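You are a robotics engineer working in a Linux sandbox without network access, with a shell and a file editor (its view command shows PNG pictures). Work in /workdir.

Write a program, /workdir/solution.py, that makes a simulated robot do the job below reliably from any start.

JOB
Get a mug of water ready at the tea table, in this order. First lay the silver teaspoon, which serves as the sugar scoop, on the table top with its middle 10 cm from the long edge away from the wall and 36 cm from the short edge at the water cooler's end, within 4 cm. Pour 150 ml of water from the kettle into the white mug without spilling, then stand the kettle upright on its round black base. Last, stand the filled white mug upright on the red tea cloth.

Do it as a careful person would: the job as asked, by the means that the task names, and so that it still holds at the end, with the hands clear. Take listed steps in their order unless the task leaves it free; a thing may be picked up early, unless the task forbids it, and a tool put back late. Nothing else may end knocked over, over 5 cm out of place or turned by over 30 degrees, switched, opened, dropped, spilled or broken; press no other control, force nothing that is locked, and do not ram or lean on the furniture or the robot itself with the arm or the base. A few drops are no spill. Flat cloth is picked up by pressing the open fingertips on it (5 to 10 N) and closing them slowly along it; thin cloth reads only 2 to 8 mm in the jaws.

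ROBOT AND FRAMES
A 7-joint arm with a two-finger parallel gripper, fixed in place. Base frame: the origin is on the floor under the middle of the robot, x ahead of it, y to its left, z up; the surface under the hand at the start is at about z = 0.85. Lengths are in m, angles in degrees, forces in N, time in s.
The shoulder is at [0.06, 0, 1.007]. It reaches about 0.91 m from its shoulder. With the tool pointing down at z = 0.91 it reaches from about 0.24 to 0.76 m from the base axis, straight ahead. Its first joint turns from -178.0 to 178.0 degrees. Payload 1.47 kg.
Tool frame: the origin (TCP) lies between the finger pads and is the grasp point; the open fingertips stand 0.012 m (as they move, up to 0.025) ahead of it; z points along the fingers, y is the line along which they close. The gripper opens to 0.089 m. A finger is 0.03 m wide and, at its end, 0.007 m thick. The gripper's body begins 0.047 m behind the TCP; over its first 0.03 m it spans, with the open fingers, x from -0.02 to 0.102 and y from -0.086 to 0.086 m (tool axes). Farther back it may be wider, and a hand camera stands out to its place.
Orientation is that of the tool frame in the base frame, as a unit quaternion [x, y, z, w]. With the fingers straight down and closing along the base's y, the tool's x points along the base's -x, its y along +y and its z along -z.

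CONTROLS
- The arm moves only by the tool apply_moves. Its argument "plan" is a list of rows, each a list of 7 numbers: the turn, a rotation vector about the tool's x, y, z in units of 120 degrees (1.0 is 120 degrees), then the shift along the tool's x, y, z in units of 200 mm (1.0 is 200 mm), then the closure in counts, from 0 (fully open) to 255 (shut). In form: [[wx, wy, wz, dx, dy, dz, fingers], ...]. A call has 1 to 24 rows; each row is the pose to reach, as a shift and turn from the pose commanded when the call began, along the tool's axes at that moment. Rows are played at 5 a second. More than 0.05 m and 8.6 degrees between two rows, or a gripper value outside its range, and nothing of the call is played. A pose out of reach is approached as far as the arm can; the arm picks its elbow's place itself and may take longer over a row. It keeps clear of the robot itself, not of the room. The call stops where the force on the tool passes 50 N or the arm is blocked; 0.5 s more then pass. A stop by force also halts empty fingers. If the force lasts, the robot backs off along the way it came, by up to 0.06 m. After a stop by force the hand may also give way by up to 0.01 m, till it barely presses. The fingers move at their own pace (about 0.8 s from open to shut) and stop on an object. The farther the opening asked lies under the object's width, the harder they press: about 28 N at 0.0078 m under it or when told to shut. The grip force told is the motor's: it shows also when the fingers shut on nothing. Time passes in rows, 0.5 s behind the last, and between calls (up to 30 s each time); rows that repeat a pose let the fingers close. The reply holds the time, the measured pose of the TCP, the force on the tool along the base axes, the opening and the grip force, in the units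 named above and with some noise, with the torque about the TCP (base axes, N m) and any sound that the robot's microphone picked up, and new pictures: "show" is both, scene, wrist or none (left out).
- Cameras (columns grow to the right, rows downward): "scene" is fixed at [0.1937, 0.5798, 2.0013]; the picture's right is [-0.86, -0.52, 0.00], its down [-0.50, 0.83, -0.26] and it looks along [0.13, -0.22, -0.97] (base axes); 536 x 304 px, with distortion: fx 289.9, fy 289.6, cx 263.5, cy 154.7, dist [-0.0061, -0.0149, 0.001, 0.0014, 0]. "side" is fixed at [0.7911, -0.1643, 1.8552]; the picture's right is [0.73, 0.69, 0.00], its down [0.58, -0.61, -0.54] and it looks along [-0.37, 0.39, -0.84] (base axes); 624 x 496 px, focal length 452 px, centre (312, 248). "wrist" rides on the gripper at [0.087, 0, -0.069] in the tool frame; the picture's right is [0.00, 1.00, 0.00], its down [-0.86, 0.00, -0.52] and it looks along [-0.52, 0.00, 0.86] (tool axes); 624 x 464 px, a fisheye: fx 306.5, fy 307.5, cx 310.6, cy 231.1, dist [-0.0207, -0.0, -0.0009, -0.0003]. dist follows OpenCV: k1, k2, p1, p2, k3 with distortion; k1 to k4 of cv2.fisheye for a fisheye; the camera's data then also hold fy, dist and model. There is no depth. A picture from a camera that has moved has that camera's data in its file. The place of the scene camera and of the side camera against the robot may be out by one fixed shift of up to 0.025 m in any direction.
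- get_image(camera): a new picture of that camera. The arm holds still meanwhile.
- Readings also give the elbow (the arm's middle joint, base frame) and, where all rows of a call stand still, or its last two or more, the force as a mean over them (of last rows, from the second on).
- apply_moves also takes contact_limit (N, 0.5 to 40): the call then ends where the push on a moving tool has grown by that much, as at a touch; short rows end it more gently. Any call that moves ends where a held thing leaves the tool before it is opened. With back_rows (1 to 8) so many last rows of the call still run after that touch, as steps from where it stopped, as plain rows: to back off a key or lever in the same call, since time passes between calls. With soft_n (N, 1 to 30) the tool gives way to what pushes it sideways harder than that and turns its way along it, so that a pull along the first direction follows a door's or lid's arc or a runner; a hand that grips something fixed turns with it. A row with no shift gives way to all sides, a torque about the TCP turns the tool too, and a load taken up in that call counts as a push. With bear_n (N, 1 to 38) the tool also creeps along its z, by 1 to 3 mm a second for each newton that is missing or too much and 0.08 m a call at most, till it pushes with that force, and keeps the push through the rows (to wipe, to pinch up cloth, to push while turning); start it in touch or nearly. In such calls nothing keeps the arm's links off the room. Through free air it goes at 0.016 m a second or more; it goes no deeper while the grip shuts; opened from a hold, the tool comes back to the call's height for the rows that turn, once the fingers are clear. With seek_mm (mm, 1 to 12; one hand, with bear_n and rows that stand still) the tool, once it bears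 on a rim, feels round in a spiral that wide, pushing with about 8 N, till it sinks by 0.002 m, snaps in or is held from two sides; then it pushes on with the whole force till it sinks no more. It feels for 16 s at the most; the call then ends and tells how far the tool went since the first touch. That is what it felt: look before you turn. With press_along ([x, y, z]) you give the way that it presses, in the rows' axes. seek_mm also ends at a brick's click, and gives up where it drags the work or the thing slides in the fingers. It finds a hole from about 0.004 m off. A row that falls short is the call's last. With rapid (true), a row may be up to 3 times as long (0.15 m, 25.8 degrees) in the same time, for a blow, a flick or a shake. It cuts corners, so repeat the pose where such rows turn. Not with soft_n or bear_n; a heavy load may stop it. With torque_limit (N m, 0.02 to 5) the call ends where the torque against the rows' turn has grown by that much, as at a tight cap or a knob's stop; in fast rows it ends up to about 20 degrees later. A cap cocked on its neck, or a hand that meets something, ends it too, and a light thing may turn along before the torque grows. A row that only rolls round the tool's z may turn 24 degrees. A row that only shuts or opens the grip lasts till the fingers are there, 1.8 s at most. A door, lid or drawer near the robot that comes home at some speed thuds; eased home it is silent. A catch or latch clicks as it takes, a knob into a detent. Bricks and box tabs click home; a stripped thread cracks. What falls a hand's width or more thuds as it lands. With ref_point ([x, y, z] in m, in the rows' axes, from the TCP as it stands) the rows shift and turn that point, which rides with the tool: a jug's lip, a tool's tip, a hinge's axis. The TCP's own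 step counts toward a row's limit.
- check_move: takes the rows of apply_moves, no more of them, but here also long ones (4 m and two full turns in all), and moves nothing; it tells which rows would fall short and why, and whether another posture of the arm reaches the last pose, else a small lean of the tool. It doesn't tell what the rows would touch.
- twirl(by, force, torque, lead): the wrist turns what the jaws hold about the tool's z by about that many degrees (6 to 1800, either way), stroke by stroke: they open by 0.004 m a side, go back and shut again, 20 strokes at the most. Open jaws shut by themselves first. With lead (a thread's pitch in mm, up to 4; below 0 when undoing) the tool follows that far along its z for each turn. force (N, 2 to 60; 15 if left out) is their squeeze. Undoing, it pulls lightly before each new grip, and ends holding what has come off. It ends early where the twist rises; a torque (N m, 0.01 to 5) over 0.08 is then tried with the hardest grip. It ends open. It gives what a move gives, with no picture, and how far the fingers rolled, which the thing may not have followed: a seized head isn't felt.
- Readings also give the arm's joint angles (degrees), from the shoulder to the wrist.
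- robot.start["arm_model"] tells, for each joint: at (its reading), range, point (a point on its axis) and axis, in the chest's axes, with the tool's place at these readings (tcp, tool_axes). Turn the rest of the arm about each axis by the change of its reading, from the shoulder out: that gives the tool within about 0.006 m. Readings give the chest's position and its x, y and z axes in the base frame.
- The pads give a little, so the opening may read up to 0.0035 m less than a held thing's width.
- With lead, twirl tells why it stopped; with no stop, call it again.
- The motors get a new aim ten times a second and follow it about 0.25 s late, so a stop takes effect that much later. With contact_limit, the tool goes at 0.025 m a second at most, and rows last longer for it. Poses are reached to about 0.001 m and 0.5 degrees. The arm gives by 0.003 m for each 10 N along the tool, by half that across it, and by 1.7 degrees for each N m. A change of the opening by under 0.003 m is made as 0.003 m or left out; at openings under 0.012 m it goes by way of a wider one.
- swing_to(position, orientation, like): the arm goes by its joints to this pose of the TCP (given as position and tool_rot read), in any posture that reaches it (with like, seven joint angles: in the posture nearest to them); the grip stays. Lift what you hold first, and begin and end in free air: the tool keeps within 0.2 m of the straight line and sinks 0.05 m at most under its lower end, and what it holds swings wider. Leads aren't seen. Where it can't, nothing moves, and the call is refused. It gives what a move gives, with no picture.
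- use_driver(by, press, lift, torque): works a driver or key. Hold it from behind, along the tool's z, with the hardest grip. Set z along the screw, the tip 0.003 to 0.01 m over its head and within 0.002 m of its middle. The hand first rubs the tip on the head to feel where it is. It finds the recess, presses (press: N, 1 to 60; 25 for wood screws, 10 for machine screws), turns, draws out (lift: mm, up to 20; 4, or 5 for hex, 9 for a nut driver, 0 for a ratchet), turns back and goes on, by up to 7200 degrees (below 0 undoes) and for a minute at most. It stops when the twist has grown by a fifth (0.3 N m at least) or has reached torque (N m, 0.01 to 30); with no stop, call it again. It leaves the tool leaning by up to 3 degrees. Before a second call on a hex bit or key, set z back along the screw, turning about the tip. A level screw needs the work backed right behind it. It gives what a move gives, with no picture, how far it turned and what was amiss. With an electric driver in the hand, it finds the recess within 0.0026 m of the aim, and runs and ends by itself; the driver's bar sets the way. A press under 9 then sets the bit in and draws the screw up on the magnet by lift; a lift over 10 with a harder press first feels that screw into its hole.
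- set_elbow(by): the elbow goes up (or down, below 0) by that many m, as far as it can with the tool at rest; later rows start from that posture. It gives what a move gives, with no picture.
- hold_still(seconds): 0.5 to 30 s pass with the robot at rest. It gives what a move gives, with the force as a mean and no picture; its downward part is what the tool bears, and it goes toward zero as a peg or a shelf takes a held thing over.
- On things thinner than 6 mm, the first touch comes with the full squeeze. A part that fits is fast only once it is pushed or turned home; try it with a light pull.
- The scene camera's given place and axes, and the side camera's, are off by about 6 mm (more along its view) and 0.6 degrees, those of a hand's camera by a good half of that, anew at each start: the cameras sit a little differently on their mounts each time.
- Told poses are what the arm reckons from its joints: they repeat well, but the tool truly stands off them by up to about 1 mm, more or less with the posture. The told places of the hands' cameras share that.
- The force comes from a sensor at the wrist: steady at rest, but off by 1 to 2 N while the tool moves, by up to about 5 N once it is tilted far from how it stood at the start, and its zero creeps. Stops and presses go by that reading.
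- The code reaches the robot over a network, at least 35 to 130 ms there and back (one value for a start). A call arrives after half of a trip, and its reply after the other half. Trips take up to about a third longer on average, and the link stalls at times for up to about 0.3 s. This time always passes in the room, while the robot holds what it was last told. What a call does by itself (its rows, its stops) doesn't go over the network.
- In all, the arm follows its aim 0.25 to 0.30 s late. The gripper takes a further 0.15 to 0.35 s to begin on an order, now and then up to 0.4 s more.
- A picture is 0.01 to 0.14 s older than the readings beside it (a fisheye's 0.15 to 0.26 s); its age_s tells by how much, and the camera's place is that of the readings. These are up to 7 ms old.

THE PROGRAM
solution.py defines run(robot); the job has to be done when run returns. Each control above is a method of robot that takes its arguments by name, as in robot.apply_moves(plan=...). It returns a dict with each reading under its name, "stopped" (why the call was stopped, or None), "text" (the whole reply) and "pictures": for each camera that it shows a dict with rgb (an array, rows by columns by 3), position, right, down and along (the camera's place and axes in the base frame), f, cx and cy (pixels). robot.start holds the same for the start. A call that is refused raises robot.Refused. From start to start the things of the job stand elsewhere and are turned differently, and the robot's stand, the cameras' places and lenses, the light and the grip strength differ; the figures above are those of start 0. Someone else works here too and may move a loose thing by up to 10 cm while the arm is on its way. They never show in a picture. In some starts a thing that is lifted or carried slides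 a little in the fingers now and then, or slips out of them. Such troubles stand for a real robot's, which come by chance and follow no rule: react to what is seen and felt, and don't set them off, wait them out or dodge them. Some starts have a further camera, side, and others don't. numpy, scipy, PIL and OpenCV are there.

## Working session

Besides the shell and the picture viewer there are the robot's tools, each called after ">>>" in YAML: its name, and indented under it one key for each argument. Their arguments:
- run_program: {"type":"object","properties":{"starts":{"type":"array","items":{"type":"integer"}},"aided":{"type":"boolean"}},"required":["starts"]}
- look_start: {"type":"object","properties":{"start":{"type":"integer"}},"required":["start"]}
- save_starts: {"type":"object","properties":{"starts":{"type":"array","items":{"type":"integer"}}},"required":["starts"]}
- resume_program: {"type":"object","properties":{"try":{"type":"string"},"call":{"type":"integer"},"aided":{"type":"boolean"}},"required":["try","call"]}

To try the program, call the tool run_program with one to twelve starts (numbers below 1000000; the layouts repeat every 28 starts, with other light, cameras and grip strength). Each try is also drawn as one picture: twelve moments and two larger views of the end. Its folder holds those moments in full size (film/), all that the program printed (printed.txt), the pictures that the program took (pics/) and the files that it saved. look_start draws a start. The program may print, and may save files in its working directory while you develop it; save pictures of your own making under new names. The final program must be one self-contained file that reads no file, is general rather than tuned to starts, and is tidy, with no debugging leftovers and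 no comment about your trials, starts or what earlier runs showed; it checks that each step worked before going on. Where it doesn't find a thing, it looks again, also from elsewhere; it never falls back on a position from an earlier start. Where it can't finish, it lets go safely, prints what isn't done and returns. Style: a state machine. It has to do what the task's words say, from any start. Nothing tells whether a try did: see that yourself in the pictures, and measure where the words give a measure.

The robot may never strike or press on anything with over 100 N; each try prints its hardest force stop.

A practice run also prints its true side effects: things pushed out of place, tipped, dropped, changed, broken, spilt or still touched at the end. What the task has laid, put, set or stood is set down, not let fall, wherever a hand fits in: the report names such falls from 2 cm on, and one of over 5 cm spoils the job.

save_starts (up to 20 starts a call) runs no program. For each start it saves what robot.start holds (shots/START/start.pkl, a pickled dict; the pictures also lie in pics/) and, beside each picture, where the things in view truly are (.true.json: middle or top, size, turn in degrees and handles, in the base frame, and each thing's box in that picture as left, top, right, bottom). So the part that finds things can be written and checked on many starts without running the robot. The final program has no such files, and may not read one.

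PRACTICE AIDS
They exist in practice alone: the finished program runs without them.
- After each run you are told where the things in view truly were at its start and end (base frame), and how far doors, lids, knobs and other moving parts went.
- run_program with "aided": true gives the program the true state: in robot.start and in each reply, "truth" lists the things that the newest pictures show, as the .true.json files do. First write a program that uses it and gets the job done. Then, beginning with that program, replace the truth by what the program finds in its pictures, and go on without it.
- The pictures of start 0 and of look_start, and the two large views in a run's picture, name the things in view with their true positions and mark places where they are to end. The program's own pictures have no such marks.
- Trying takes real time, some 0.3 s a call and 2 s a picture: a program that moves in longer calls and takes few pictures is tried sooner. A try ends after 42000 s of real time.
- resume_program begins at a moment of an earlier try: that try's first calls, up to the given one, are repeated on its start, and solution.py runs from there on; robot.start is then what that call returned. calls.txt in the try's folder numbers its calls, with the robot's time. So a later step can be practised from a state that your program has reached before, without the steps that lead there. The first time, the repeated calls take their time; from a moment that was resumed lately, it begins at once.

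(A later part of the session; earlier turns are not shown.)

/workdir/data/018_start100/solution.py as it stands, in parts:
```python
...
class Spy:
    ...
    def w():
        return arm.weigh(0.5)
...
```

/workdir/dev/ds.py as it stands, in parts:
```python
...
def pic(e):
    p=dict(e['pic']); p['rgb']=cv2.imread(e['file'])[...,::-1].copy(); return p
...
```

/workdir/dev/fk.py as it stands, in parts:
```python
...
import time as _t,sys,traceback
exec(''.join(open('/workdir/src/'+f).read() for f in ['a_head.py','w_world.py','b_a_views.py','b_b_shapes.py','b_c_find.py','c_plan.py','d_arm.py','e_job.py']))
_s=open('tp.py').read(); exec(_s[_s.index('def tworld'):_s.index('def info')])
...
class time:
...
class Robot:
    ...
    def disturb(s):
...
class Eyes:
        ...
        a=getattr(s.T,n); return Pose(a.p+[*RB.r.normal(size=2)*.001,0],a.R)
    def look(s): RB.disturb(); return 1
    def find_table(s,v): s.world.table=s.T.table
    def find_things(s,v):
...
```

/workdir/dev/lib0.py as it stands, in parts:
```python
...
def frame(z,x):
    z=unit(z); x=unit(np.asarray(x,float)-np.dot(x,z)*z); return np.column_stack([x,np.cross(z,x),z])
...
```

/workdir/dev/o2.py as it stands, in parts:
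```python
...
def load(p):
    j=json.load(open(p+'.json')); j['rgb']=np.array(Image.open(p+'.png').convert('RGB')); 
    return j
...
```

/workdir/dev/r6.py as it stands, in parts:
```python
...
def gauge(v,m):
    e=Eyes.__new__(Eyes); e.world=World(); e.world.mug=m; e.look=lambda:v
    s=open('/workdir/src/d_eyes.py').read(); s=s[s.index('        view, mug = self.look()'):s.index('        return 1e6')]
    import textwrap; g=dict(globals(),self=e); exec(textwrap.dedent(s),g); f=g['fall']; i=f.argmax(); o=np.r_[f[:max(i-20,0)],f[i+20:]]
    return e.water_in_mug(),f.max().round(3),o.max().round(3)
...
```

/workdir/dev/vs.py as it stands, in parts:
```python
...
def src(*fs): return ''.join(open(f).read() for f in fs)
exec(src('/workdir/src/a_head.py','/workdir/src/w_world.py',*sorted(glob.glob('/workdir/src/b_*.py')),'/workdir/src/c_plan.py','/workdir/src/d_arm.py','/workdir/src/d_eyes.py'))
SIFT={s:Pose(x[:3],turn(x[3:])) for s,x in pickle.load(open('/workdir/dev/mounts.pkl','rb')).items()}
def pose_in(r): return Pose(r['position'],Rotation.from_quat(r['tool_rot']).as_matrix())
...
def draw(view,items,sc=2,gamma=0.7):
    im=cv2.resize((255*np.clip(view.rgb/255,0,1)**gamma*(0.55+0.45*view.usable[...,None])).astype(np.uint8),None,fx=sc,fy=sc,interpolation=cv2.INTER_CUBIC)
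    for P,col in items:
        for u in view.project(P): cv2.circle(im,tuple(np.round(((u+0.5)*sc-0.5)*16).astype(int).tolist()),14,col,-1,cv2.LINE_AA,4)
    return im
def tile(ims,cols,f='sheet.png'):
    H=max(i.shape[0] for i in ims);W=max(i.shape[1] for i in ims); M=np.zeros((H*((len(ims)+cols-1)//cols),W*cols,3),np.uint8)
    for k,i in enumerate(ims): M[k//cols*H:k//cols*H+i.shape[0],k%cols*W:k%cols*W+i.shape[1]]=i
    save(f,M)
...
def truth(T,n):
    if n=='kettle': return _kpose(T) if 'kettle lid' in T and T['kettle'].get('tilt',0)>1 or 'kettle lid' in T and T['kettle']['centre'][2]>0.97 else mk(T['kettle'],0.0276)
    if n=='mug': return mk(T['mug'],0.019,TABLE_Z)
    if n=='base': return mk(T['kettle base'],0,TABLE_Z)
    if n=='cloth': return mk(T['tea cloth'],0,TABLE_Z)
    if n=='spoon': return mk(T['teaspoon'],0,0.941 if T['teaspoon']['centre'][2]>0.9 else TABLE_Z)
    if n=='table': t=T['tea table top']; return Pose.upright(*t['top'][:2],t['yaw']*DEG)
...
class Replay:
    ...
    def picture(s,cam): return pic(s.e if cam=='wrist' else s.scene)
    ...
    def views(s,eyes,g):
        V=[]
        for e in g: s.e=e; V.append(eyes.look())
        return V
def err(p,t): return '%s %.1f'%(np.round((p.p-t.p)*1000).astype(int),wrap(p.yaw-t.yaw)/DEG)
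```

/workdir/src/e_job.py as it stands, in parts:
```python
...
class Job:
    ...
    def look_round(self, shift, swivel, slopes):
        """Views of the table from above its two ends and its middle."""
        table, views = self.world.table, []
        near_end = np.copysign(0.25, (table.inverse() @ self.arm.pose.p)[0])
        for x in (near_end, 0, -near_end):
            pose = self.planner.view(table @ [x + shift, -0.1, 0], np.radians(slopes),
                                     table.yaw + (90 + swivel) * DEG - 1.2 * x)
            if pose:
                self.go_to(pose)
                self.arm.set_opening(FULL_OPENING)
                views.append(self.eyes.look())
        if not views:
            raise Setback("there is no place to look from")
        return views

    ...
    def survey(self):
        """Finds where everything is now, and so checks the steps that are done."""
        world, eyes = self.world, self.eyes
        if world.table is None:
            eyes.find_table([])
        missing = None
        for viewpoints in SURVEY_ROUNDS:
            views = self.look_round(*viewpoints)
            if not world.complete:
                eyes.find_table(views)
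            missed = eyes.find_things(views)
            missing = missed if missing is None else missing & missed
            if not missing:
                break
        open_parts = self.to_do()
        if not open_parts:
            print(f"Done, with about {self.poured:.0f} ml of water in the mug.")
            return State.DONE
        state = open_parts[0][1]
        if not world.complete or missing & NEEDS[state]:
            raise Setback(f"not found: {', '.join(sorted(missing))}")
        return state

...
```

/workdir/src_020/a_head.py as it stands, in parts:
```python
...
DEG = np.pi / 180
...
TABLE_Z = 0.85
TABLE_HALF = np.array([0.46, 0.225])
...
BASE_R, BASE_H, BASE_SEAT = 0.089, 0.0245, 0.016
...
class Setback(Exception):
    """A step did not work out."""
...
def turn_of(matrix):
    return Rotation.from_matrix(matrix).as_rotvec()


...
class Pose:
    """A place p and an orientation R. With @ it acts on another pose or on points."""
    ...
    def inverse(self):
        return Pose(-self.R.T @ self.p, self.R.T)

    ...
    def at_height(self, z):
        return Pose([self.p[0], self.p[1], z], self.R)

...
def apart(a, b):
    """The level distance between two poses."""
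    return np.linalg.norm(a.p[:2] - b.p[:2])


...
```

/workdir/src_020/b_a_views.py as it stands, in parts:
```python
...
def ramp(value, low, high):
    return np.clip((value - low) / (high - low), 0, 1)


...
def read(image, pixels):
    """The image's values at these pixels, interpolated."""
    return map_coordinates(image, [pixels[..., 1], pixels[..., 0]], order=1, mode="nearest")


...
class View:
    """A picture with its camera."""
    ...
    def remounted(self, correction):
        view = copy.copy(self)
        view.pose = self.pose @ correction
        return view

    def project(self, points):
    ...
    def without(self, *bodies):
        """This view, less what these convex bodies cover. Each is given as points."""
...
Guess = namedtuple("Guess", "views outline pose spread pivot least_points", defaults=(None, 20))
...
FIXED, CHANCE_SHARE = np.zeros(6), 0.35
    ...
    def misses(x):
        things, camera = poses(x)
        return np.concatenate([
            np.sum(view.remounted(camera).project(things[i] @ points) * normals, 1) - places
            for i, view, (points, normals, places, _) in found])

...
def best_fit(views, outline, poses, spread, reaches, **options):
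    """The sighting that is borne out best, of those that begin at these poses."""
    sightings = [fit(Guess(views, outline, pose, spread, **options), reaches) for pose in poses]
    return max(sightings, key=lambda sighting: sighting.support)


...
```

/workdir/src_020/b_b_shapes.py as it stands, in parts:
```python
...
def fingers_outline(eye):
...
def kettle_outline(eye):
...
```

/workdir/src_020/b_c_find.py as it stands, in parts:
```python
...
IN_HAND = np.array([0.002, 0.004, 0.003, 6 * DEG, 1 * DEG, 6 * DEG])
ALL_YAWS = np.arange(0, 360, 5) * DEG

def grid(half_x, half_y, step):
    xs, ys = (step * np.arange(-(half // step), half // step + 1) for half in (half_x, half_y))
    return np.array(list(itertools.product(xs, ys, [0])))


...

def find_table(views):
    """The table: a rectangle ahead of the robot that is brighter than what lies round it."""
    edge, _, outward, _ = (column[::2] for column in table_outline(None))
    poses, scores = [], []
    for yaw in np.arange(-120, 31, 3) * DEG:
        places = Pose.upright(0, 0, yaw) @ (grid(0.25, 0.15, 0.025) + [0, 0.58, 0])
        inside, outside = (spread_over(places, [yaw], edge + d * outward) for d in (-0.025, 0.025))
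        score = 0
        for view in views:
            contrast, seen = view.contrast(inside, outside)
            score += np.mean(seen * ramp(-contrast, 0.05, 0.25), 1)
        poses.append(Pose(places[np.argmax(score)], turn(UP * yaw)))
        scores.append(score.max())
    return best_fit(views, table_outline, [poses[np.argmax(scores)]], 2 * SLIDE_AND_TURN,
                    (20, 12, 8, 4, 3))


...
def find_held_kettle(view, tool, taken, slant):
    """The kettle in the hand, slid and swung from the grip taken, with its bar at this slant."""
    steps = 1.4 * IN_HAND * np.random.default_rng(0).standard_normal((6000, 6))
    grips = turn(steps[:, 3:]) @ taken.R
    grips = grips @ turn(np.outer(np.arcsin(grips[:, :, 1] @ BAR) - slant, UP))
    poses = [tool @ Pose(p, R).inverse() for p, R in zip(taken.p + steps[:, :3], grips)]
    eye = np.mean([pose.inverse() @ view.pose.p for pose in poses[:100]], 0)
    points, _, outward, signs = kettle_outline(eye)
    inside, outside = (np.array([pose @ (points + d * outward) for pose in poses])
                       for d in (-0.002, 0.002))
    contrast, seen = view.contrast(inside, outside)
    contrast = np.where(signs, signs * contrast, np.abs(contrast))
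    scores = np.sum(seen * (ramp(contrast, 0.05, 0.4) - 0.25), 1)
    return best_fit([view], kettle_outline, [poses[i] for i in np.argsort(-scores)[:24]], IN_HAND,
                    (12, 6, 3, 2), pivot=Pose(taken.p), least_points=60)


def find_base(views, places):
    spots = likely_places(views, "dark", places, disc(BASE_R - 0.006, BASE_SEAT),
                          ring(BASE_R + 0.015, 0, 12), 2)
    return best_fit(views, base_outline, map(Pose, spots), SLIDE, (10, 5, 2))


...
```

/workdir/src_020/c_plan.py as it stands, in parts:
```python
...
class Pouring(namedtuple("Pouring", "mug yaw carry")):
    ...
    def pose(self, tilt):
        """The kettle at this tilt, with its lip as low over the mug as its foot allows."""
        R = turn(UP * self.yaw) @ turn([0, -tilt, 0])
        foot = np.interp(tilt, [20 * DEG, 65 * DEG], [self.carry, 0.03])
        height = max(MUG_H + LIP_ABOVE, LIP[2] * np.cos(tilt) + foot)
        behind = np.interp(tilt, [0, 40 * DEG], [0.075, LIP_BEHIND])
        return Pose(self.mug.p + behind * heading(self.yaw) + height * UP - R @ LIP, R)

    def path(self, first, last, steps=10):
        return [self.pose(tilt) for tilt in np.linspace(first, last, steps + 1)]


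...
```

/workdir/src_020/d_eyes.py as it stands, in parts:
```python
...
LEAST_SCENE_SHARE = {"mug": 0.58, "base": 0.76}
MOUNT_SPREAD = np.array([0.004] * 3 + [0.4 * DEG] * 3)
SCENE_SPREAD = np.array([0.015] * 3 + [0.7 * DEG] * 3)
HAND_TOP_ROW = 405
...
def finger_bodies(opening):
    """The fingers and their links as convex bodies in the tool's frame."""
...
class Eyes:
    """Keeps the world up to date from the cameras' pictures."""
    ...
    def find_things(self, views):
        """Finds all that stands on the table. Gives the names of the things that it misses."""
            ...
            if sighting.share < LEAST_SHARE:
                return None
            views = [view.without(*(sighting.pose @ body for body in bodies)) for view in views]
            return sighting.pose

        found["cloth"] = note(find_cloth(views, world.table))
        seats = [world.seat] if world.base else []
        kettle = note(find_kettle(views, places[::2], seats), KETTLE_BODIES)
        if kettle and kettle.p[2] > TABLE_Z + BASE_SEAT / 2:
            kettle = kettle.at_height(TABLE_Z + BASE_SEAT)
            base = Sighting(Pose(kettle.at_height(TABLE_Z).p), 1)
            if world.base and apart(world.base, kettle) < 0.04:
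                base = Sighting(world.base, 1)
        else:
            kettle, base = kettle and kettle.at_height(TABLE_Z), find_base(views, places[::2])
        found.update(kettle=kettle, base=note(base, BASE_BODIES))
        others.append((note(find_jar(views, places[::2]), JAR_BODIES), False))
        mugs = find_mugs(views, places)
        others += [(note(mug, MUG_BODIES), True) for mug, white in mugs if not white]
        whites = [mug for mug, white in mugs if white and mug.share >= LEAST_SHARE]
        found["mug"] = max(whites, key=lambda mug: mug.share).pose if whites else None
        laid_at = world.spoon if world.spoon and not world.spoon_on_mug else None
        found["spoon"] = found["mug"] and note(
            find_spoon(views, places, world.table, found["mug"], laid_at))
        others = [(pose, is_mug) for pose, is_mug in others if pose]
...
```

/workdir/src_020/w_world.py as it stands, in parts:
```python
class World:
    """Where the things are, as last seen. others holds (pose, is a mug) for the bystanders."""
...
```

```bash
cd /workdir/dev; export OMP_NUM_THREADS=1 OPENBLAS_NUM_THREADS=1; cat > fr.py <<'EOF'
"""Replay of a run of the final build, from its pics folder alone."""
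from vs import *
import vs
_d,_=load(163); _p=_d['pictures']['wrist']; TOOL_CAM=pose_in(_d).inverse()@View(_p).pose
def fpics(d):
    out=[]; calls=[l.split() for l in open(d+'/calls.txt')]; ns=[int(c[0]) for c in calls if c[3]=='get_image']
    for f in sorted(glob.glob(d+'/pics/*.png')):
        k=int(os.path.basename(f)[:3]); cam=f.split('_')[-1][:-4]; j=json.load(open(f[:-4]+'.json')); j={a:(np.array(b) if isinstance(b,list) else b) for a,b in j.items()}
        e=dict(cam=cam,file=f,pic=j,k=k,n=0 if k==0 else ns.pop(0))
        if cam=='wrist':
            u,_,v=np.linalg.svd(np.column_stack([j[a] for a in('right','down','along')])); t=Pose(j['position'],u@v)@TOOL_CAM.inverse()
            e['last']=dict(position=t.p,tool_rot=Rotation.from_matrix(t.R).as_quat(),opening=0.0888); e['tool']=t
        out.append(e)
    return out
class FReplay(Replay):
    def __init__(s,d):
        s.P=fpics(d); s.N={e['n']:e for e in s.P if e['n']}; e=[e for e in s.P if e['cam']=='wrist'][0]; s.e=e; s.robot=s
        s.start=dict(e['last'],pictures={'wrist':pic(e)}); s.scene=[e for e in s.P if e['cam']=='scene'][1]
    def surveys(s):
        G=[];g=[];last=-9
        for e in s.P:
            if e['cam']=='wrist' and e['n'] and e['tool'].p[2]>1.17 and e['tool'].R[2,2]<-.3:
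                if len(g)==3 or (g and e['n']-last>5): G.append(g); g=[]
                g.append(e); last=e['n']
        return G+[g]
def mstr(m): return 'p %s r %s'%(np.round(m.p*1000,1),np.round(turn_of(m.R)/DEG,2))
EOF
cat > o18.py <<'EOF'
from fr import *
d='/workdir/data/020_start'+sys.argv[1]; R=FReplay(d); w=World(); eyes=Eyes(R,None,w); _,T=load(int(sys.argv[1]))
print('mount',mstr(eyes.mount)); eyes.find_table([]); print('table',err(w.table,truth(T,'table')))
for g in R.surveys():
    V=R.views(eyes,g); S=[e for e in R.P if e['cam']=='scene']; R.scene=S[min(2,len(S)-1)]
    if not w.complete: eyes.find_table(V)
    miss=eyes.find_things(V)
    print([e['n'] for e in g],miss,mstr(eyes.mount),*['\n     %s %s'%(n,err(getattr(w,n),truth(T,n))) for n in('table','kettle','base','mug') if getattr(w,n)])
v=eyes.fingers.views[0]; tile([draw(v,[(eyes.fingers.pose@fingers_outline(None)[0],(255,0,255))],2,0.45)],1)
EOF
python3 o18.py 163
```

```text
mount p [ 3.2 -0.6 -8.2] r [-0.06  0.09  0.06]
table [ 0 -3  0] -0.4
[4, 6, 8] {'mug', 'spoon'} p [ 3.2 -0.6 -8.2] r [-0.06  0.09  0.06] 
     table [-7 -8  0] 0.0 
     kettle [-4 -8 16] -1.0 
     base [ 173 -123    0] 126.0
[10, 12, 14] {'mug', 'spoon'} p [ 3.2 -0.6 -8.2] r [-0.06  0.09  0.06] 
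     table [-9 -5  0] 0.2 
     kettle [-6 -6 16] 0.3 
     base [ 173 -123    0] 126.0
[16, 18, 20] {'mug', 'spoon'} p [ 3.2 -0.6 -8.2] r [-0.06  0.09  0.06] 
     table [ -4 -11   0] -0.1 
     kettle [ -1 -11  16] -0.1 
     base [ 173 -123    0] 126.0
[22, 24, 26] {'mug', 'spoon'} p [ 3.2 -0.6 -8.2] r [-0.06  0.09  0.06] 
     table [-7 -8  0] 0.0 
     kettle [-4 -8 16] -1.0 
     base [ 173 -123    0] 126.0
[28, 30, 32] {'mug', 'spoon'} p [ 3.2 -0.6 -8.2] r [-0.06  0.09  0.06] 
     table [-3 -2  0] -0.8 
     kettle [-6 -6 16] 0.4 
     base [ 173 -123    0] 126.0
[48, 50, 52] {'mug', 'spoon'} p [ 3.2 -0.6 -8.2] r [-0.06  0.09  0.06] 
     table [-6 -8  0] -0.0 
     kettle [-4 -8 16] -0.0 
     base [ 173 -123    0] 126.0
[54, 56, 58] set() p [ 3.6 -0.3 -8.9] r [-0.03 -0.28 -0.29] 
     table [-10  -2   0] 0.4 
     kettle [-10  -4  16] 0.9 
     base [ 168 -114    0] 126.0 
     mug [-8 -1  0] 0.0
[66, 68, 70] {'mug', 'spoon'} p [ 3.6 -0.3 -8.9] r [-0.03 -0.28 -0.29] 
     table [-10  -2   0] 0.4 
     kettle [-8 -7 16] 0.3 
     base [ 168 -114    0] 126.0 
     mug [-8 -1  0] 0.0
[79, 81, 83] {'mug', 'spoon'} p [ 3.6 -0.3 -8.9] r [-0.03 -0.28 -0.29] 
     table [-10  -2   0] 0.4 
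     kettle [-11  -8  16] -4.2 
     base [ 168 -114    0] 126.0 
     mug [-8 -1  0] 0.0
[85, 87, 91] set() p [ 3.6 -0.3 -8.9] r [-0.03 -0.28 -0.29] 
     table [-10  -2   0] 0.4 
     kettle [-14  -6  16] -4.0 
     base [ 168 -114    0] 126.0 
     mug [-8 -2  0] 0.0
[99, 101, 103] {'mug', 'spoon'} p [ 3.6 -0.3 -8.9] r [-0.03 -0.28 -0.29] 
     table [-10  -2   0] 0.4 
     kettle [-11  -8  16] -4.0 
     base [ 168 -114    0] 126.0 
     mug [-8 -2  0] 0.0
[105, 107, 111] set() p [ 3.6 -0.3 -8.9] r [-0.03 -0.28 -0.29] 
     table [-10  -2   0] 0.4 
     kettle [-14  -5  16] -3.8 
     base [ 168 -114    0] 126.0 
     mug [-5 -6  0] -5.0
[122, 124, 126] {'mug', 'spoon'} p [ 3.6 -0.3 -8.9] r [-0.03 -0.28 -0.29] 
     table [-10  -2   0] 0.4 
     kettle [-13  -9  16] -6.0 
     base [ 168 -114    0] 126.0 
     mug [-5 -6  0] -5.0
[128, 130, 134] set() p [ 3.6 -0.3 -8.9] r [-0.03 -0.28 -0.29] 
     table [-10  -2   0] 0.4 
     kettle [-16  -6  16] -5.3 
     base [ 168 -114    0] 126.0 
     mug [-8 -1  0] 0.0
[145, 147, 149] {'mug', 'spoon'} p [ 3.6 -0.3 -8.9] r [-0.03 -0.28 -0.29] 
     table [-10  -2   0] 0.4 
     kettle [-15 -10  16] -8.1 
     base [ 168 -114    0] 126.0 
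     mug [-8 -1  0] 0.0
[151, 153, 157] set() p [ 3.6 -0.3 -8.9] r [-0.03 -0.28 -0.29] 
     table [-10  -2   0] 0.4 
     kettle [-18  -8  16] -7.2 
     base [ 168 -114    0] 126.0 
     mug [-8 -1  0] 0.0
[168, 170, 172] {'mug', 'spoon'} p [ 3.6 -0.3 -8.9] r [-0.03 -0.28 -0.29] 
     table [-10  -2   0] 0.4 
     kettle [-18 -11  16] -11.0 
     base [ 168 -114    0] 126.0 
     mug [-8 -1  0] 0.0
[174, 176, 180] set() p [ 3.6 -0.3 -8.9] r [-0.03 -0.28 -0.29] 
     table [-10  -2   0] 0.4 
     kettle [-20  -8  16] -10.5 
     base [ 168 -114    0] 126.0 
     mug [-8 -2  0] 0.0
[191, 193, 195] {'mug', 'spoon'} p [ 3.6 -0.3 -8.9] r [-0.03 -0.28 -0.29] 
     table [-10  -2   0] 0.4 
     kettle [-27 -13  16] -19.2 
     base [ 168 -114    0] 126.0 
     mug [-8 -2  0] 0.0
[197, 199, 203] set() p [ 3.6 -0.3 -8.9] r [-0.03 -0.28 -0.29] 
     table [-10  -2   0] 0.4 
     kettle [-30 -10  16] -19.0 
     base [ 168 -114    0] 126.0 
     mug [-8 -2  0] 0.0
```

View /workdir/dev/sheet.png

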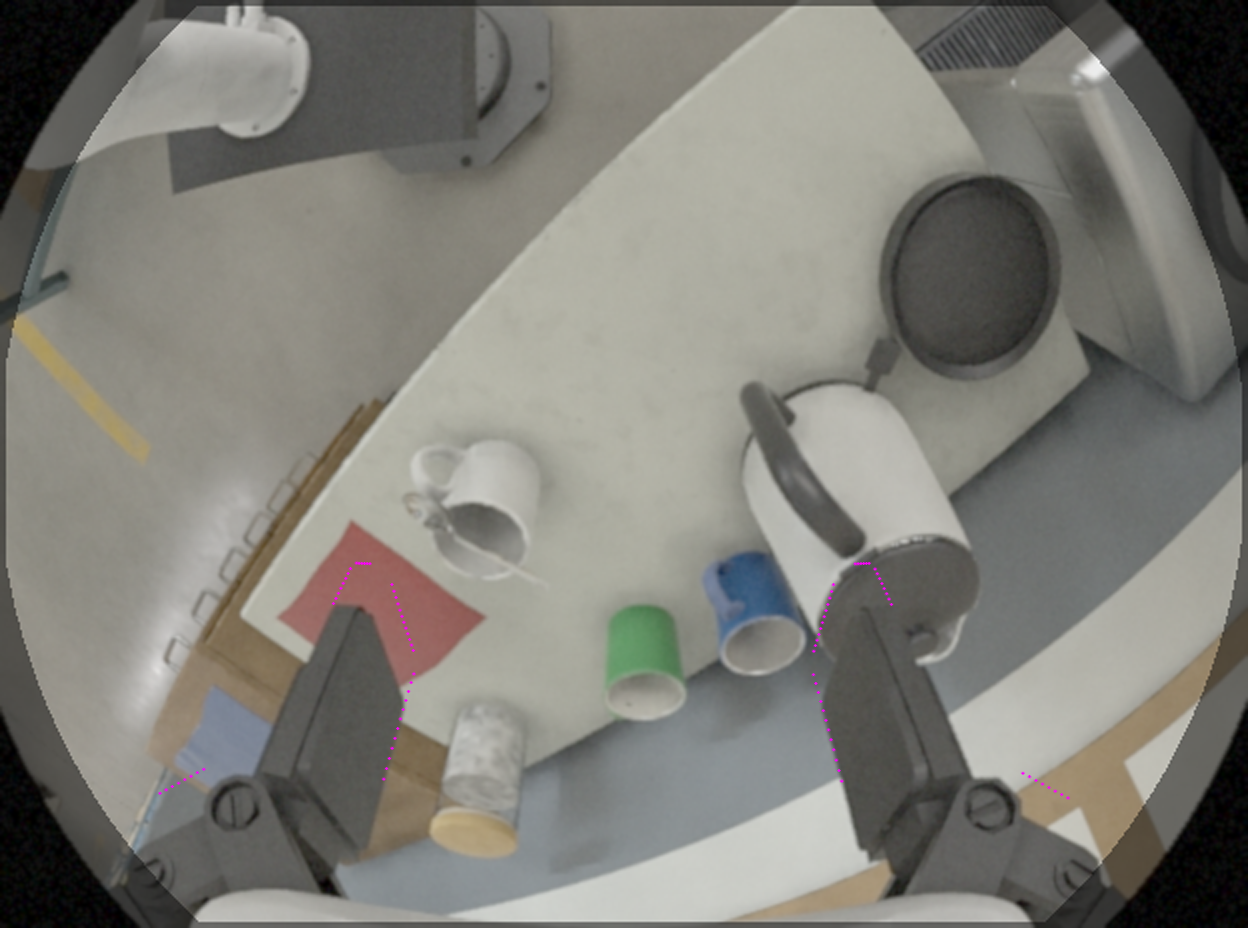

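```bash
cd /workdir/dev; export OMP_NUM_THREADS=1 OPENBLAS_NUM_THREADS=1; ls ../shots | tr '\n' ' '; cat > o19.py <<'EOF'
from fr import *
ims=[]
for s in sys.argv[1:]:
    R=FReplay('/workdir/data/020_start'+s); g=R.surveys()[0]
    ims+=[draw(View(pic(e)),[],1,0.5)[230:] for e in [R.e]+g]
tile(ims,4); im=cv2.imread('sheet.png'); cv2.imwrite('sheet.png',cv2.resize(im,None,fx=.7,fy=.7,interpolation=cv2.INTER_AREA))
EOF
python3 o19.py 163 143 148 150 157
```

```text
0 1 10 11 12 13 14 15 16 163 17 18 19 2 20 21 22 23 24 25 26 27 28 29 3 30 31 32 33 34 35 36 37 38 39 4 5 6 7 8 9 
```

View /workdir/dev/sheet.png

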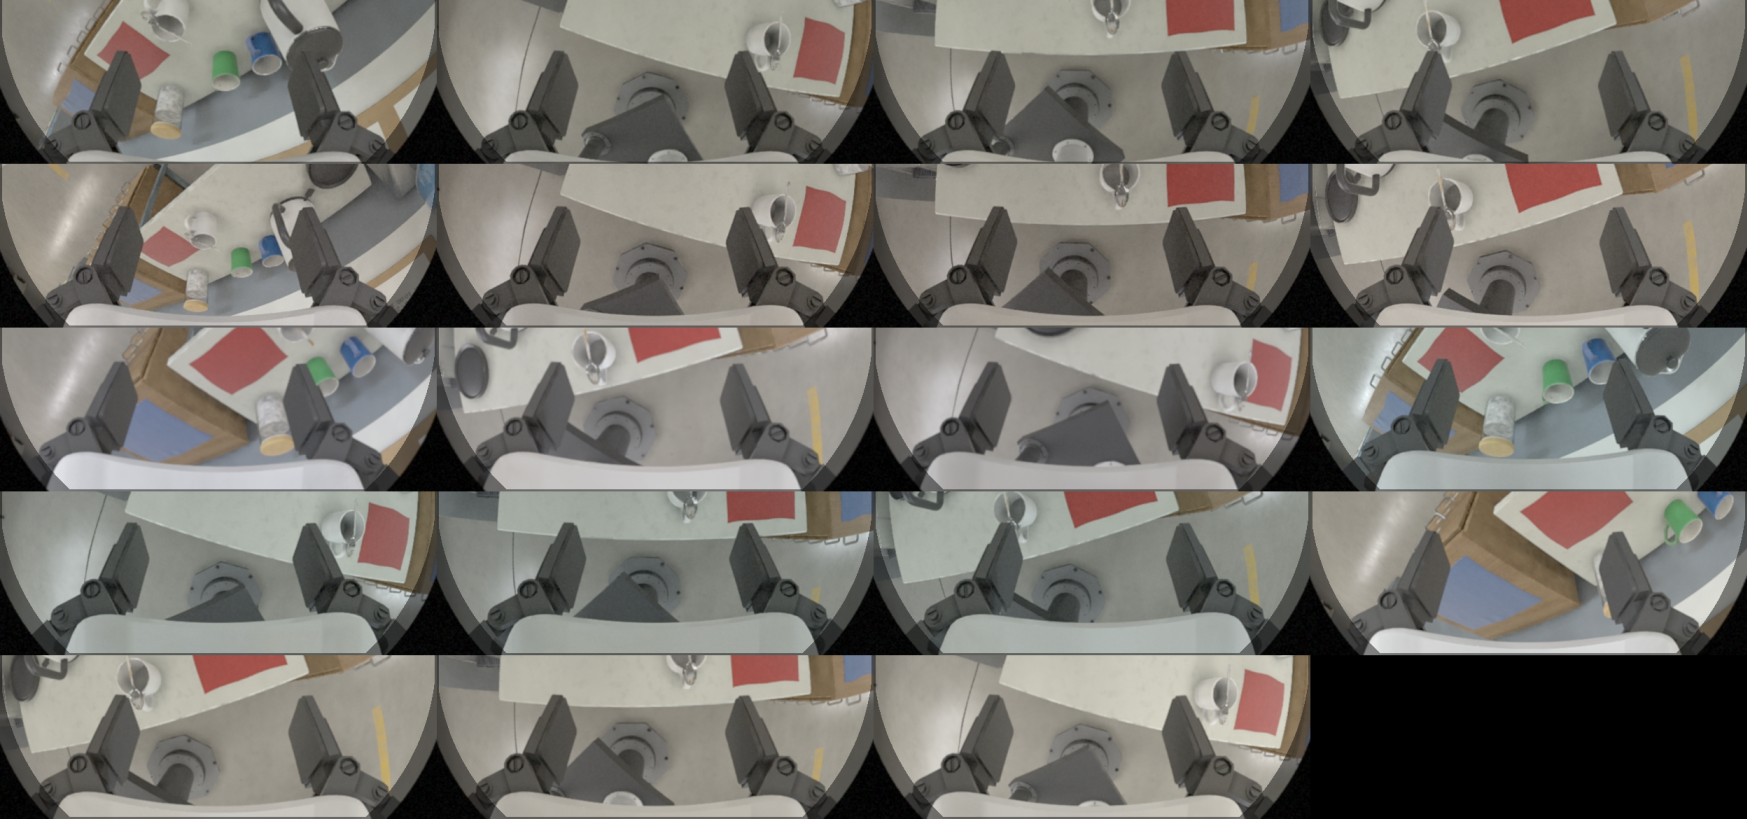

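```bash
cd /workdir; python3 - <<'EOF'
def sub(f,a,b):
    p='/workdir/src/'+f; s=open(p).read(); assert s.count(a)==1,(f,a,s.count(a)); open(p,'w').write(s.replace(a,b))
# a shared coarse search
sub('b_c_find.py','''def find_table(views):''','''def likely_poses(views, outline, poses, margin, count):
    """Of poses that lie close together, those at which the outline has the most contrast."""
    scores = 0
    for view in views:
        eye = np.mean([pose.inverse() @ view.pose.p for pose in poses[::29]], 0)
        points, _, outward, signs = outline(eye)
        inside, outside = (np.array([pose @ (points + d * outward) for pose in poses])
                           for d in (-margin, margin))
        contrast, seen = view.contrast(inside, outside)
        contrast = np.where(signs, signs * contrast, np.abs(contrast))
        scores += np.sum(seen * (ramp(contrast, 0.05, 0.4) - 0.25), 1)
    return [poses[i] for i in np.argsort(-scores)[:count]]


def find_fingers(views):
    """Where the open fingers seem to be, in views that are given in the tool's frame."""
    shifts = itertools.product(np.arange(-0.014, 0.0141, 0.0014), repeat=3)
    poses = likely_poses(views, fingers_outline, [Pose(shift) for shift in shifts], 0.0012, 8)
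    return best_fit(views, fingers_outline, poses, MOUNT_SPREAD, (6, 3, 2))


def find_table(views):''')
sub('b_c_find.py','''    eye = np.mean([pose.inverse() @ view.pose.p for pose in poses[:100]], 0)
    points, _, outward, signs = kettle_outline(eye)
    inside, outside = (np.array([pose @ (points + d * outward) for pose in poses])
                       for d in (-0.002, 0.002))
    contrast, seen = view.contrast(inside, outside)
    contrast = np.where(signs, signs * contrast, np.abs(contrast))
    scores = np.sum(seen * (ramp(contrast, 0.05, 0.4) - 0.25), 1)
    return best_fit([view], kettle_outline, [poses[i] for i in np.argsort(-scores)[:24]], IN_HAND,
                    (12, 6, 3, 2), pivot=Pose(taken.p), least_points=60)
''','''    return best_fit([view], kettle_outline, likely_poses([view], kettle_outline, poses, 0.002, 24),
                    IN_HAND, (12, 6, 3, 2), pivot=Pose(taken.p), least_points=60)
''')
sub('b_c_find.py','''ALL_YAWS =''','''MOUNT_SPREAD = np.array([0.004] * 3 + [0.4 * DEG] * 3)
ALL_YAWS =''')
sub('d_eyes.py','''MOUNT_SPREAD = np.array([0.004] * 3 + [0.4 * DEG] * 3)
''','')
EOF
sed -n 1,75p src/d_eyes.py
```

```text
# ---------------------------------------------------------------------------------------------
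# The eyes
# ---------------------------------------------------------------------------------------------

LEAST_SHARE, LEAST_NEAR_SHARE, LEAST_HELD_SHARE = 0.55, 0.25, 0.3
LEAST_SCENE_SHARE = {"mug": 0.58, "base": 0.76}
SCENE_SPREAD = np.array([0.015] * 3 + [0.7 * DEG] * 3)
HAND_TOP_ROW = 405
OUTLINES = {"table": table_outline, "kettle": kettle_outline, "base": base_outline,
            "mug": mug_outline, "spoon": spoon_outline}


def finger_bodies(opening):
    """The fingers and their links as convex bodies in the tool's frame."""
    profiles = (((-0.001, -0.001), (0.009, -0.001), (0.014, -0.045), (-0.001, -0.05)),
                ((0, -0.042), (0.02, -0.04), (0.044, -0.062), (0.03, -0.085), (-0.008, -0.085)))
    return [np.array([(x, side * (opening / 2 + y), fingertip(opening) + z)
                      for x in (-0.017, 0.02) for y, z in profile])
            for profile in profiles for side in (-1, 1)]


def arm_bodies(joints, tool):
    """The arm as convex bodies, from the points of its joints."""
    ball = 0.075 * np.vstack([np.eye(3), -np.eye(3), unit(block(-1, 1, 1, -1, 1))])
    chain = [*joints[[0, 3, 4, 5]], tool @ [0, 0, -0.2], tool @ [0.03, 0, -0.05]]
    return [np.vstack([a + ball, b + ball]) for a, b in zip(chain, chain[1:])]


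class Eyes:
    """Keeps the world up to date from the cameras' pictures."""

    def __init__(self, arm, kinematics, world):
        self.arm, self.kin, self.world = arm, kinematics, world
        self.scene_mount, self.doubted = None, {}
        picture = arm.robot.start["pictures"]["wrist"]
        fingers = Guess([View(picture)], fingers_outline, arm.pose, FIXED)
        self.mount = fit_together([fingers], (24, 12, 6, 3, 2), MOUNT_SPREAD)[1]
        self.fingers = fingers._replace(views=[View(picture).remounted(self.mount)])
        self.first_view = self.hand_view(picture)

    def hand_view(self, picture):
        fingers = [self.arm.pose @ body for body in finger_bodies(self.arm.width)]
        view = View(picture).remounted(self.mount).without(*fingers)
        view.usable[HAND_TOP_ROW:] = 0
        return view

    def look(self):
        return self.hand_view(self.arm.picture("wrist"))

    def find_table(self, views):
        """Finds the table in the hand camera's views or, with none yet, roughly by the scene's."""
        others = views or [View(self.arm.picture("scene"))]
        self.world.table = find_table([self.first_view] + others).pose

    def find_things(self, views):
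        """Finds all that stands on the table. Gives the names of the things that it misses."""
        world = self.world
        places = world.table @ grid(*(TABLE_HALF - 0.025), 0.007)
        for view in views:
            pixels = view.project(places)
            view.balance(np.median(read_colours(view.rgb, pixels[view.sees(pixels)]), 0))
        found, others, unmasked = {}, [], views

        def note(sighting, bodies=()):
            nonlocal views
            if sighting.share < LEAST_SHARE:
                return None
            views = [view.without(*(sighting.pose @ body for body in bodies)) for view in views]
            return sighting.pose

        found["cloth"] = note(find_cloth(views, world.table))
        seats = [world.seat] if world.base else []
        kettle = note(find_kettle(views, places[::2], seats), KETTLE_BODIES)
```

```bash
cd /workdir; python3 - <<'EOF'
def sub(f,a,b):
    p='/workdir/src/'+f; s=open(p).read(); assert s.count(a)==1,(f,a,s.count(a)); open(p,'w').write(s.replace(a,b))
s=open('/workdir/src/d_eyes.py').read()
a=s[s.index('        self.scene_mount, self.doubted = None, {}'):s.index('        for view in views:\n            pixels = view.project(places)')]
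sub('d_eyes.py',a,'''        self.mount, self.scene_mount, self.fingers, self.doubted = Pose(), None, None, {}
        self.first_shot = Shot(arm.robot.start["pictures"]["wrist"], arm.pose, arm.width)

    def shoot(self):
        return Shot(self.arm.picture("wrist"), self.arm.pose, self.arm.width)

    def view_of(self, shot):
        fingers = [shot.tool @ body for body in finger_bodies(shot.opening)]
        view = View(shot.picture).remounted(self.mount).without(*fingers)
        view.usable[HAND_TOP_ROW:] = 0
        return view

    def look(self):
        return self.view_of(self.shoot())

    def find_mount(self, shots):
        """Finds how the hand camera truly sits, from where the open fingers show in its shots."""
        camera = self.first_shot.tool.inverse() @ View(self.first_shot.picture).pose
        views = [View(shot.picture) for shot in (self.first_shot, *shots)]
        for view in views:
            view.pose = camera
        self.mount = (find_fingers(views).pose @ camera).inverse() @ camera
        self.fingers = Guess([view.remounted(self.mount) for view in views[-2:]], fingers_outline,
                             Pose(), FIXED)

    def find_table(self, shots):
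        """Finds the table in the hand camera's shots or, with none yet, roughly by the scene's."""
        views = [self.view_of(shot) for shot in shots] or [View(self.arm.picture("scene"))]
        self.world.table = find_table([self.view_of(self.first_shot)] + views).pose

    def find_things(self, shots):
        """Finds all that stands on the table. Gives the names of the things that it misses."""
        world, views = self.world, [self.view_of(shot) for shot in shots]
        places = world.table @ grid(*(TABLE_HALF - 0.025), 0.007)
''')
sub('d_eyes.py','''            "mug": mug_outline, "spoon": spoon_outline}
''','''            "mug": mug_outline, "spoon": spoon_outline}

Shot = namedtuple("Shot", "picture tool opening")
''')
sub('b_c_find.py','''    return best_fit(views, fingers_outline, poses, MOUNT_SPREAD, (6, 3, 2))''','''    return best_fit(views, fingers_outline, poses, MOUNT_SPREAD, (6, 3, 2), pivot=views[0].pose)''')
sub('d_eyes.py','''        if kettle and kettle.p[2] > TABLE_Z + BASE_SEAT / 2:
            kettle = kettle.at_height(TABLE_Z + BASE_SEAT)
''','''        base = find_base(views, places[::2])
        base_is_bare = kettle and base.share > 0.75 and apart(base.pose, kettle) > BASE_R
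        if kettle and kettle.p[2] > TABLE_Z + BASE_SEAT / 2 and not base_is_bare:
            kettle = kettle.at_height(TABLE_Z + BASE_SEAT)
''')
sub('d_eyes.py','''        else:
            kettle, base = kettle and kettle.at_height(TABLE_Z), find_base(views, places[::2])
''','''        elif kettle:
            kettle = kettle.at_height(TABLE_Z)
''')
sub('e_job.py','''        """Views of the table from above its two ends and its middle."""
        table, views = self.world.table, []''','''        """Shots of the table from above its two ends and its middle."""
        table, shots = self.world.table, []''')
sub('e_job.py','''                views.append(self.eyes.look())
        if not views:
            raise Setback("there is no place to look from")
        return views''','''                shots.append(self.eyes.shoot())
        if not shots:
            raise Setback("there is no place to look from")
        return shots''')
sub('e_job.py','''            views = self.look_round(*viewpoints)
            if not world.complete:
                eyes.find_table(views)
            missed = eyes.find_things(views)''','''            shots = self.look_round(*viewpoints)
            if not world.complete:
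                eyes.find_mount(shots)
                eyes.find_table(shots)
            missed = eyes.find_things(shots)''')
p='/workdir/dev/vs.py'; s=open(p).read(); s=s.replace('V.append(eyes.look())','V.append(eyes.shoot())'); open(p,'w').write(s)
p='/workdir/dev/fk.py'; s=open(p).read(); s=s.replace('    def look(s): RB.disturb(); return 1\n','    def shoot(s): RB.disturb(); return 1\n    def find_mount(s,v): pass\n'); open(p,'w').write(s)
EOF
cd dev; export OMP_NUM_THREADS=1 OPENBLAS_NUM_THREADS=1; cat > o20.py <<'EOF'
from fr import *
import vs
LOG={}
def wrapf(n):
    f=getattr(vs,n)
    def g(*a,**k):
        r=f(*a,**k); LOG[n]=r; return r
    setattr(vs,n,g)
for n in('find_kettle','find_base','find_fingers','find_spoon','find_mugs'): wrapf(n)
for d in sys.argv[1:]:
    s=int(d.split('start')[1]); R=FReplay('/workdir/data/'+d); w=World(); eyes=Eyes(R,None,w); _,T=load(s%28)
    eyes.find_table([])
    for g in R.surveys():
        V=R.views(eyes,g); S=[e for e in R.P if e['cam']=='scene']; R.scene=S[min(2,len(S)-1)]
        first=not w.complete
        if first:
            t0=time.process_time(); eyes.find_mount(V); m0=eyes.mount; t0=time.process_time()-t0; eyes.find_table(V)
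        miss=eyes.find_things(V); k,b=LOG['find_kettle'],LOG['find_base']
        if first: print(d,'fingers %.2f %.1fs'%(LOG['find_fingers'].share,t0),mstr(m0),'->',mstr(eyes.mount),'\n      ',*['%s %s'%(n,err(getattr(w,n),truth(T,n))) for n in('table','kettle','base','mug') if getattr(w,n)])
        print('   ',[e['n'] for e in g],miss or '','kettle %.2f z%.0f base %.2f @%.0f'%(k.share,1000*(k.pose.p[2]-TABLE_Z),b.share,1000*apart(b.pose,k.pose)),'spoon %.2f'%LOG['find_spoon'].share if 'find_spoon' in LOG else '','mug %.2f'%max([m.share for m,wh in LOG['find_mugs'] if wh]+[0]),flush=True)
EOF
L=$(ls ../data | grep '^020'); timeout 570 python3 o20.py $(echo $L | cut -d' ' -f1-7) > /tmp/a.txt 2>&1 & timeout 570 python3 o20.py $(echo $L | cut -d' ' -f8-12) > /tmp/b.txt 2>&1; wait; cat /tmp/a.txt /tmp/b.txt
```

```text
020_start143 fingers 1.00 2.0s p [ 1.9 -3.2 -0.3] r [-0.2   0.08 -0.19] -> p [ 2.1 -3.3 -0.3] r [-0.24 -0.   -0.16] 
       table [1 1 0] -0.1 kettle [3 2 0] -0.5 base [2 1 0] -69.0 mug [0 0 0] 0.0
    [4, 6, 8]  kettle 0.79 z-0 base 0.95 @226 spoon 0.92 mug 0.86
    [24, 26, 28]  kettle 0.81 z-0 base 0.97 @227 spoon 0.93 mug 0.96
    [84, 86, 88]  kettle 0.81 z16 base 0.38 @81 spoon 0.92 mug 0.95
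    [102, 104, 108]  kettle 0.85 z16 base 0.33 @45 spoon 0.91 mug 0.94
020_start144 fingers 0.96 1.7s p [ 0.5  0.1 -3.9] r [-0.2   0.1  -0.05] -> p [ 0.4 -0.  -3.9] r [-0.26  0.11 -0.07] 
       table [2 2 0] -0.0 kettle [3 3 0] -0.5 base [2 1 0] 84.0 mug [1 1 0] -5.0
    [4, 6, 8]  kettle 0.82 z-1 base 0.95 @257 spoon 0.83 mug 0.83
    [24, 26, 28]  kettle 0.84 z-0 base 0.96 @257 spoon 0.87 mug 0.92
    [81, 83, 85]  kettle 0.75 z16 base 0.61 @75 spoon 0.92 mug 0.91
    [99, 101, 105]  kettle 0.77 z16 base 0.45 @77 spoon 0.91 mug 0.90
020_start145 fingers 0.99 1.4s p [ 1.1  0.3 -1.1] r [-0.04  0.05 -0.25] -> p [ 1.6  0.6 -1.4] r [ 0.12 -0.11 -0.16] 
       table [1 0 0] -0.1 kettle [3 0 0] -0.4 base [2 0 0] -100.0 mug [ 0 -2  0] 0.0
    [4, 6, 8]  kettle 0.86 z-1 base 0.97 @257 spoon 0.84 mug 0.83
    [24, 26, 28]  kettle 0.87 z-0 base 0.98 @257 spoon 0.91 mug 0.93
    [84, 86, 88]  kettle 0.82 z17 base 0.47 @34 spoon 0.92 mug 0.93
    [102, 104, 106]  kettle 0.83 z17 base 0.47 @33 spoon 0.95 mug 0.94
    [120, 122, 124]  kettle 0.82 z17 base 0.41 @34 spoon 0.92 mug 0.91
020_start146 fingers 0.99 2.0s p [-0.9  2.5  0.8] r [-0.03  0.01 -0.13] -> p [-0.4  2.6  0.8] r [ 0.02 -0.19 -0.04] 
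       table [0 0 0] -0.1 kettle [3 1 0] -0.6 base [1 0 0] 139.0 mug [ 0 -1  0] 0.0
    [4, 6, 8]  kettle 0.79 z0 base 0.94 @222 spoon 0.87 mug 0.88
    [24, 26, 28]  kettle 0.81 z0 base 0.93 @223 spoon 0.95 mug 0.95
    [85, 87, 89]  kettle 0.82 z16 base 0.62 @30 spoon 0.96 mug 0.94
    [103, 105, 107]  kettle 0.83 z17 base 0.44 @70 spoon 0.94 mug 0.95
020_start148 fingers 0.99 1.2s p [ 5.9  1.2 -1.5] r [ 0.05 -0.03 -0.31] -> p [ 5.8  1.3 -1.6] r [ 0.13 -0.01 -0.33] 
       table [1 0 0] -0.0 kettle [3 1 0] -0.1 base [2 2 0] 4.0 mug [1 0 0] 0.0
    [6, 10]  kettle 0.83 z-1 base 0.95 @284 spoon 0.65 mug 0.78
    [26, 28, 30]  kettle 0.81 z-0 base 0.96 @284 spoon 0.84 mug 0.92
    [87, 89, 91]  kettle 0.70 z16 base 0.25 @48 spoon 0.85 mug 0.92
    [105, 107, 109]  kettle 0.69 z16 base 0.24 @46 spoon 0.84 mug 0.78
020_start150 fingers 0.97 1.7s p [-1.1  2.2 -3.8] r [-0.35  0.04 -0.25] -> p [-0.9  2.1 -3.8] r [-0.37 -0.04 -0.25] 
       table [ 2 -1  0] 0.1 kettle [3 1 0] -0.6 base [1 0 0] -53.0 mug [ 1 -1  0] 0.0
    [4, 6, 8]  kettle 0.80 z-1 base 0.88 @211 spoon 0.81 mug 0.83
    [24, 26, 28]  kettle 0.75 z-2 base 0.75 @212 spoon 0.84 mug 0.94
    [81, 83, 85]  kettle 0.83 z15 base 0.44 @102 spoon 0.94 mug 0.94
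    [99, 101, 103]  kettle 0.85 z15 base 0.46 @103 spoon 0.95 mug 0.96
020_start151 fingers 1.00 1.6s p [-2.1 -0.6  6.3] r [-0.27 -0.07  0.04] -> p [-1.7 -0.7  6.3] r [-0.35 -0.22  0.1 ] 
       table [1 1 0] -0.0 kettle [3 2 0] -0.6 base [1 1 0] 51.0 mug [0 1 0] 0.0
    [6, 8, 10]  kettle 0.78 z-0 base 0.97 @210 spoon 0.80 mug 0.81
    [26, 28, 30]  kettle 0.80 z-0 base 0.98 @210 spoon 0.93 mug 0.91
    [86, 88, 90]  kettle 0.82 z16 base 0.57 @85 spoon 0.86 mug 0.95
    [104, 106, 108]  kettle 0.82 z16 base 0.53 @85 spoon 0.91 mug 0.93
020_start154 fingers 0.99 2.3s p [ 2.9 -2.7  7.7] r [-0.    0.18 -0.18] -> p [ 3.1 -2.6  7.6] r [ 0.1   0.13 -0.17] 
       table [0 0 0] -0.1 kettle [2 1 0] -1.1 base [2 0 0] -41.0 mug [-1 -1  0] -5.0
    [4, 6, 8]  kettle 0.78 z-2 base 0.94 @220 spoon 0.87 mug 0.80
    [24, 26, 28]  kettle 0.78 z-1 base 0.97 @220 spoon 0.88 mug 0.91
    [84, 86, 88]  kettle 0.71 z16 base 0.34 @69 spoon 0.88 mug 0.86
    [93, 95, 97]  kettle 0.69 z15 base 0.33 @71 spoon 0.83 mug 0.91
    [154, 156, 158]  kettle 0.71 z14 base 0.26 @73 spoon 0.89 mug 0.89
    [172, 174, 178]  kettle 0.72 z17 base 0.31 @39 spoon 0.85 mug 0.77
020_start157 fingers 0.99 1.6s p [ 3.3 -0.8  1.8] r [ 0.03  0.11 -0.13] -> p [ 3.4 -0.7  1.8] r [ 0.1   0.06 -0.1 ] 
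       table [0 1 0] -0.0 kettle [2 2 0] -0.5 base [1 0 0] 133.0 mug [-1 -1  0] 0.0
    [4, 9, 11]  kettle 0.81 z-0 base 0.94 @242 spoon 0.87 mug 0.80
    [27, 29, 31]  kettle 0.80 z-1 base 0.95 @242 spoon 0.91 mug 0.95
    [85, 87, 89]  kettle 0.78 z15 base 0.32 @42 spoon 0.91 mug 0.94
    [94, 96, 98]  kettle 0.77 z16 base 0.28 @57 spoon 0.94 mug 0.95
    [157, 159, 161]  kettle 0.77 z17 base 0.29 @54 spoon 0.95 mug 0.89
    [175, 177, 179]  kettle 0.75 z16 base 0.31 @52 spoon 0.90 mug 0.90
020_start159 fingers 0.98 1.5s p [ 1.9 -0.2  1.1] r [-0.04  0.18 -0.1 ] -> p [ 2.2 -0.2  1.1] r [-0.03  0.02 -0.07] 
       table [3 0 0] -0.1 kettle [4 1 0] -1.0 base [4 0 0] 52.0 mug [ 2 -1  0] 0.0
    [4, 6, 8]  kettle 0.83 z-2 base 0.93 @245 spoon 0.79 mug 0.86
    [24, 26, 28]  kettle 0.83 z-1 base 0.96 @246 spoon 0.92 mug 0.98
    [86, 88, 90]  kettle 0.75 z15 base 0.41 @78 spoon 0.89 mug 0.93
    [104, 106, 108]  kettle 0.75 z14 base 0.39 @39 spoon 0.86 mug 0.86
020_start163 fingers 0.97 2.3s p [ 2.7 -6.4  1.3] r [0.15 0.35 0.12] -> p [ 2.7 -6.2  1.1] r [0.32 0.31 0.09] 
       table [ 2 -1  0] -0.1 kettle [4 0 0] -0.6 base [ 3 -2  0] 126.0 mug [ 1 -2  0] -5.0
    [4, 6, 8]  kettle 0.81 z-1 base 0.95 @211 spoon 0.88 mug 0.85
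    [10, 12, 14]  kettle 0.84 z-1 base 0.94 @212 spoon 0.85 mug 0.83
    [16, 18, 20]  kettle 0.84 z-1 base 0.94 @212 spoon 0.90 mug 0.80
    [22, 24, 26]  kettle 0.79 z-1 base 0.95 @212 spoon 0.84 mug 0.86
    [28, 30, 32]  kettle 0.84 z-0 base 0.96 @212 spoon 0.85 mug 0.85
    [48, 50, 52]  kettle 0.79 z-1 base 0.96 @212 spoon 0.87 mug 0.91
    [54, 56, 58]  kettle 0.82 z-0 base 0.97 @212 spoon 0.92 mug 0.96
    [66, 68, 70]  kettle 0.78 z-1 base 0.96 @211 spoon 0.94 mug 0.93
    [79, 81, 83]  kettle 0.80 z-1 base 0.94 @213 spoon 0.84 mug 0.93
    [85, 87, 91]  kettle 0.86 z-0 base 0.91 @213 spoon 0.92 mug 0.97
    [99, 101, 103]  kettle 0.79 z-1 base 0.91 @213 spoon 0.79 mug 0.91
    [105, 107, 111]  kettle 0.83 z-1 base 0.96 @213 spoon 0.91 mug 0.95
    [122, 124, 126]  kettle 0.83 z-0 base 0.91 @214 spoon 0.92 mug 0.94
    [128, 130, 134]  kettle 0.84 z0 base 0.94 @214 spoon 0.92 mug 0.94
    [145, 147, 149]  kettle 0.80 z-1 base 0.91 @215 spoon 0.89 mug 0.92
    [151, 153, 157]  kettle 0.83 z0 base 0.93 @215 spoon 0.88 mug 0.96
    [168, 170, 172]  kettle 0.82 z-2 base 0.90 @215 spoon 0.88 mug 0.93
    [174, 176, 180]  kettle 0.79 z-1 base 0.91 @216 spoon 0.88 mug 0.95
    [191, 193, 195]  kettle 0.77 z-1 base 0.85 @217 spoon 0.85 mug 0.93
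    [197, 199, 203]  kettle 0.84 z-1 base 0.76 @218 spoon 0.88 mug 0.93
020_start165 fingers 0.99 1.6s p [ 0.2 -0.7  7.6] r [0.1  0.07 0.12] -> p [ 0.6 -0.8  7.7] r [ 0.03 -0.11  0.19] 
       table [ 0 -2  0] -0.1 kettle [3 0 0] -0.2 base [ 2 -1  0] -46.0 mug [-1 -2  0] 0.0
    [4, 6, 8]  kettle 0.77 z0 base 0.91 @260 spoon 0.74 mug 0.67
    [24, 26, 28]  kettle 0.77 z-0 base 0.97 @261 spoon 0.88 mug 0.84
    [82, 84, 86]  kettle 0.69 z16 base 0.15 @54 spoon 0.90 mug 0.79
    [100, 104, 106]  kettle 0.69 z16 base 0.24 @68 spoon 0.83 mug 0.59
```

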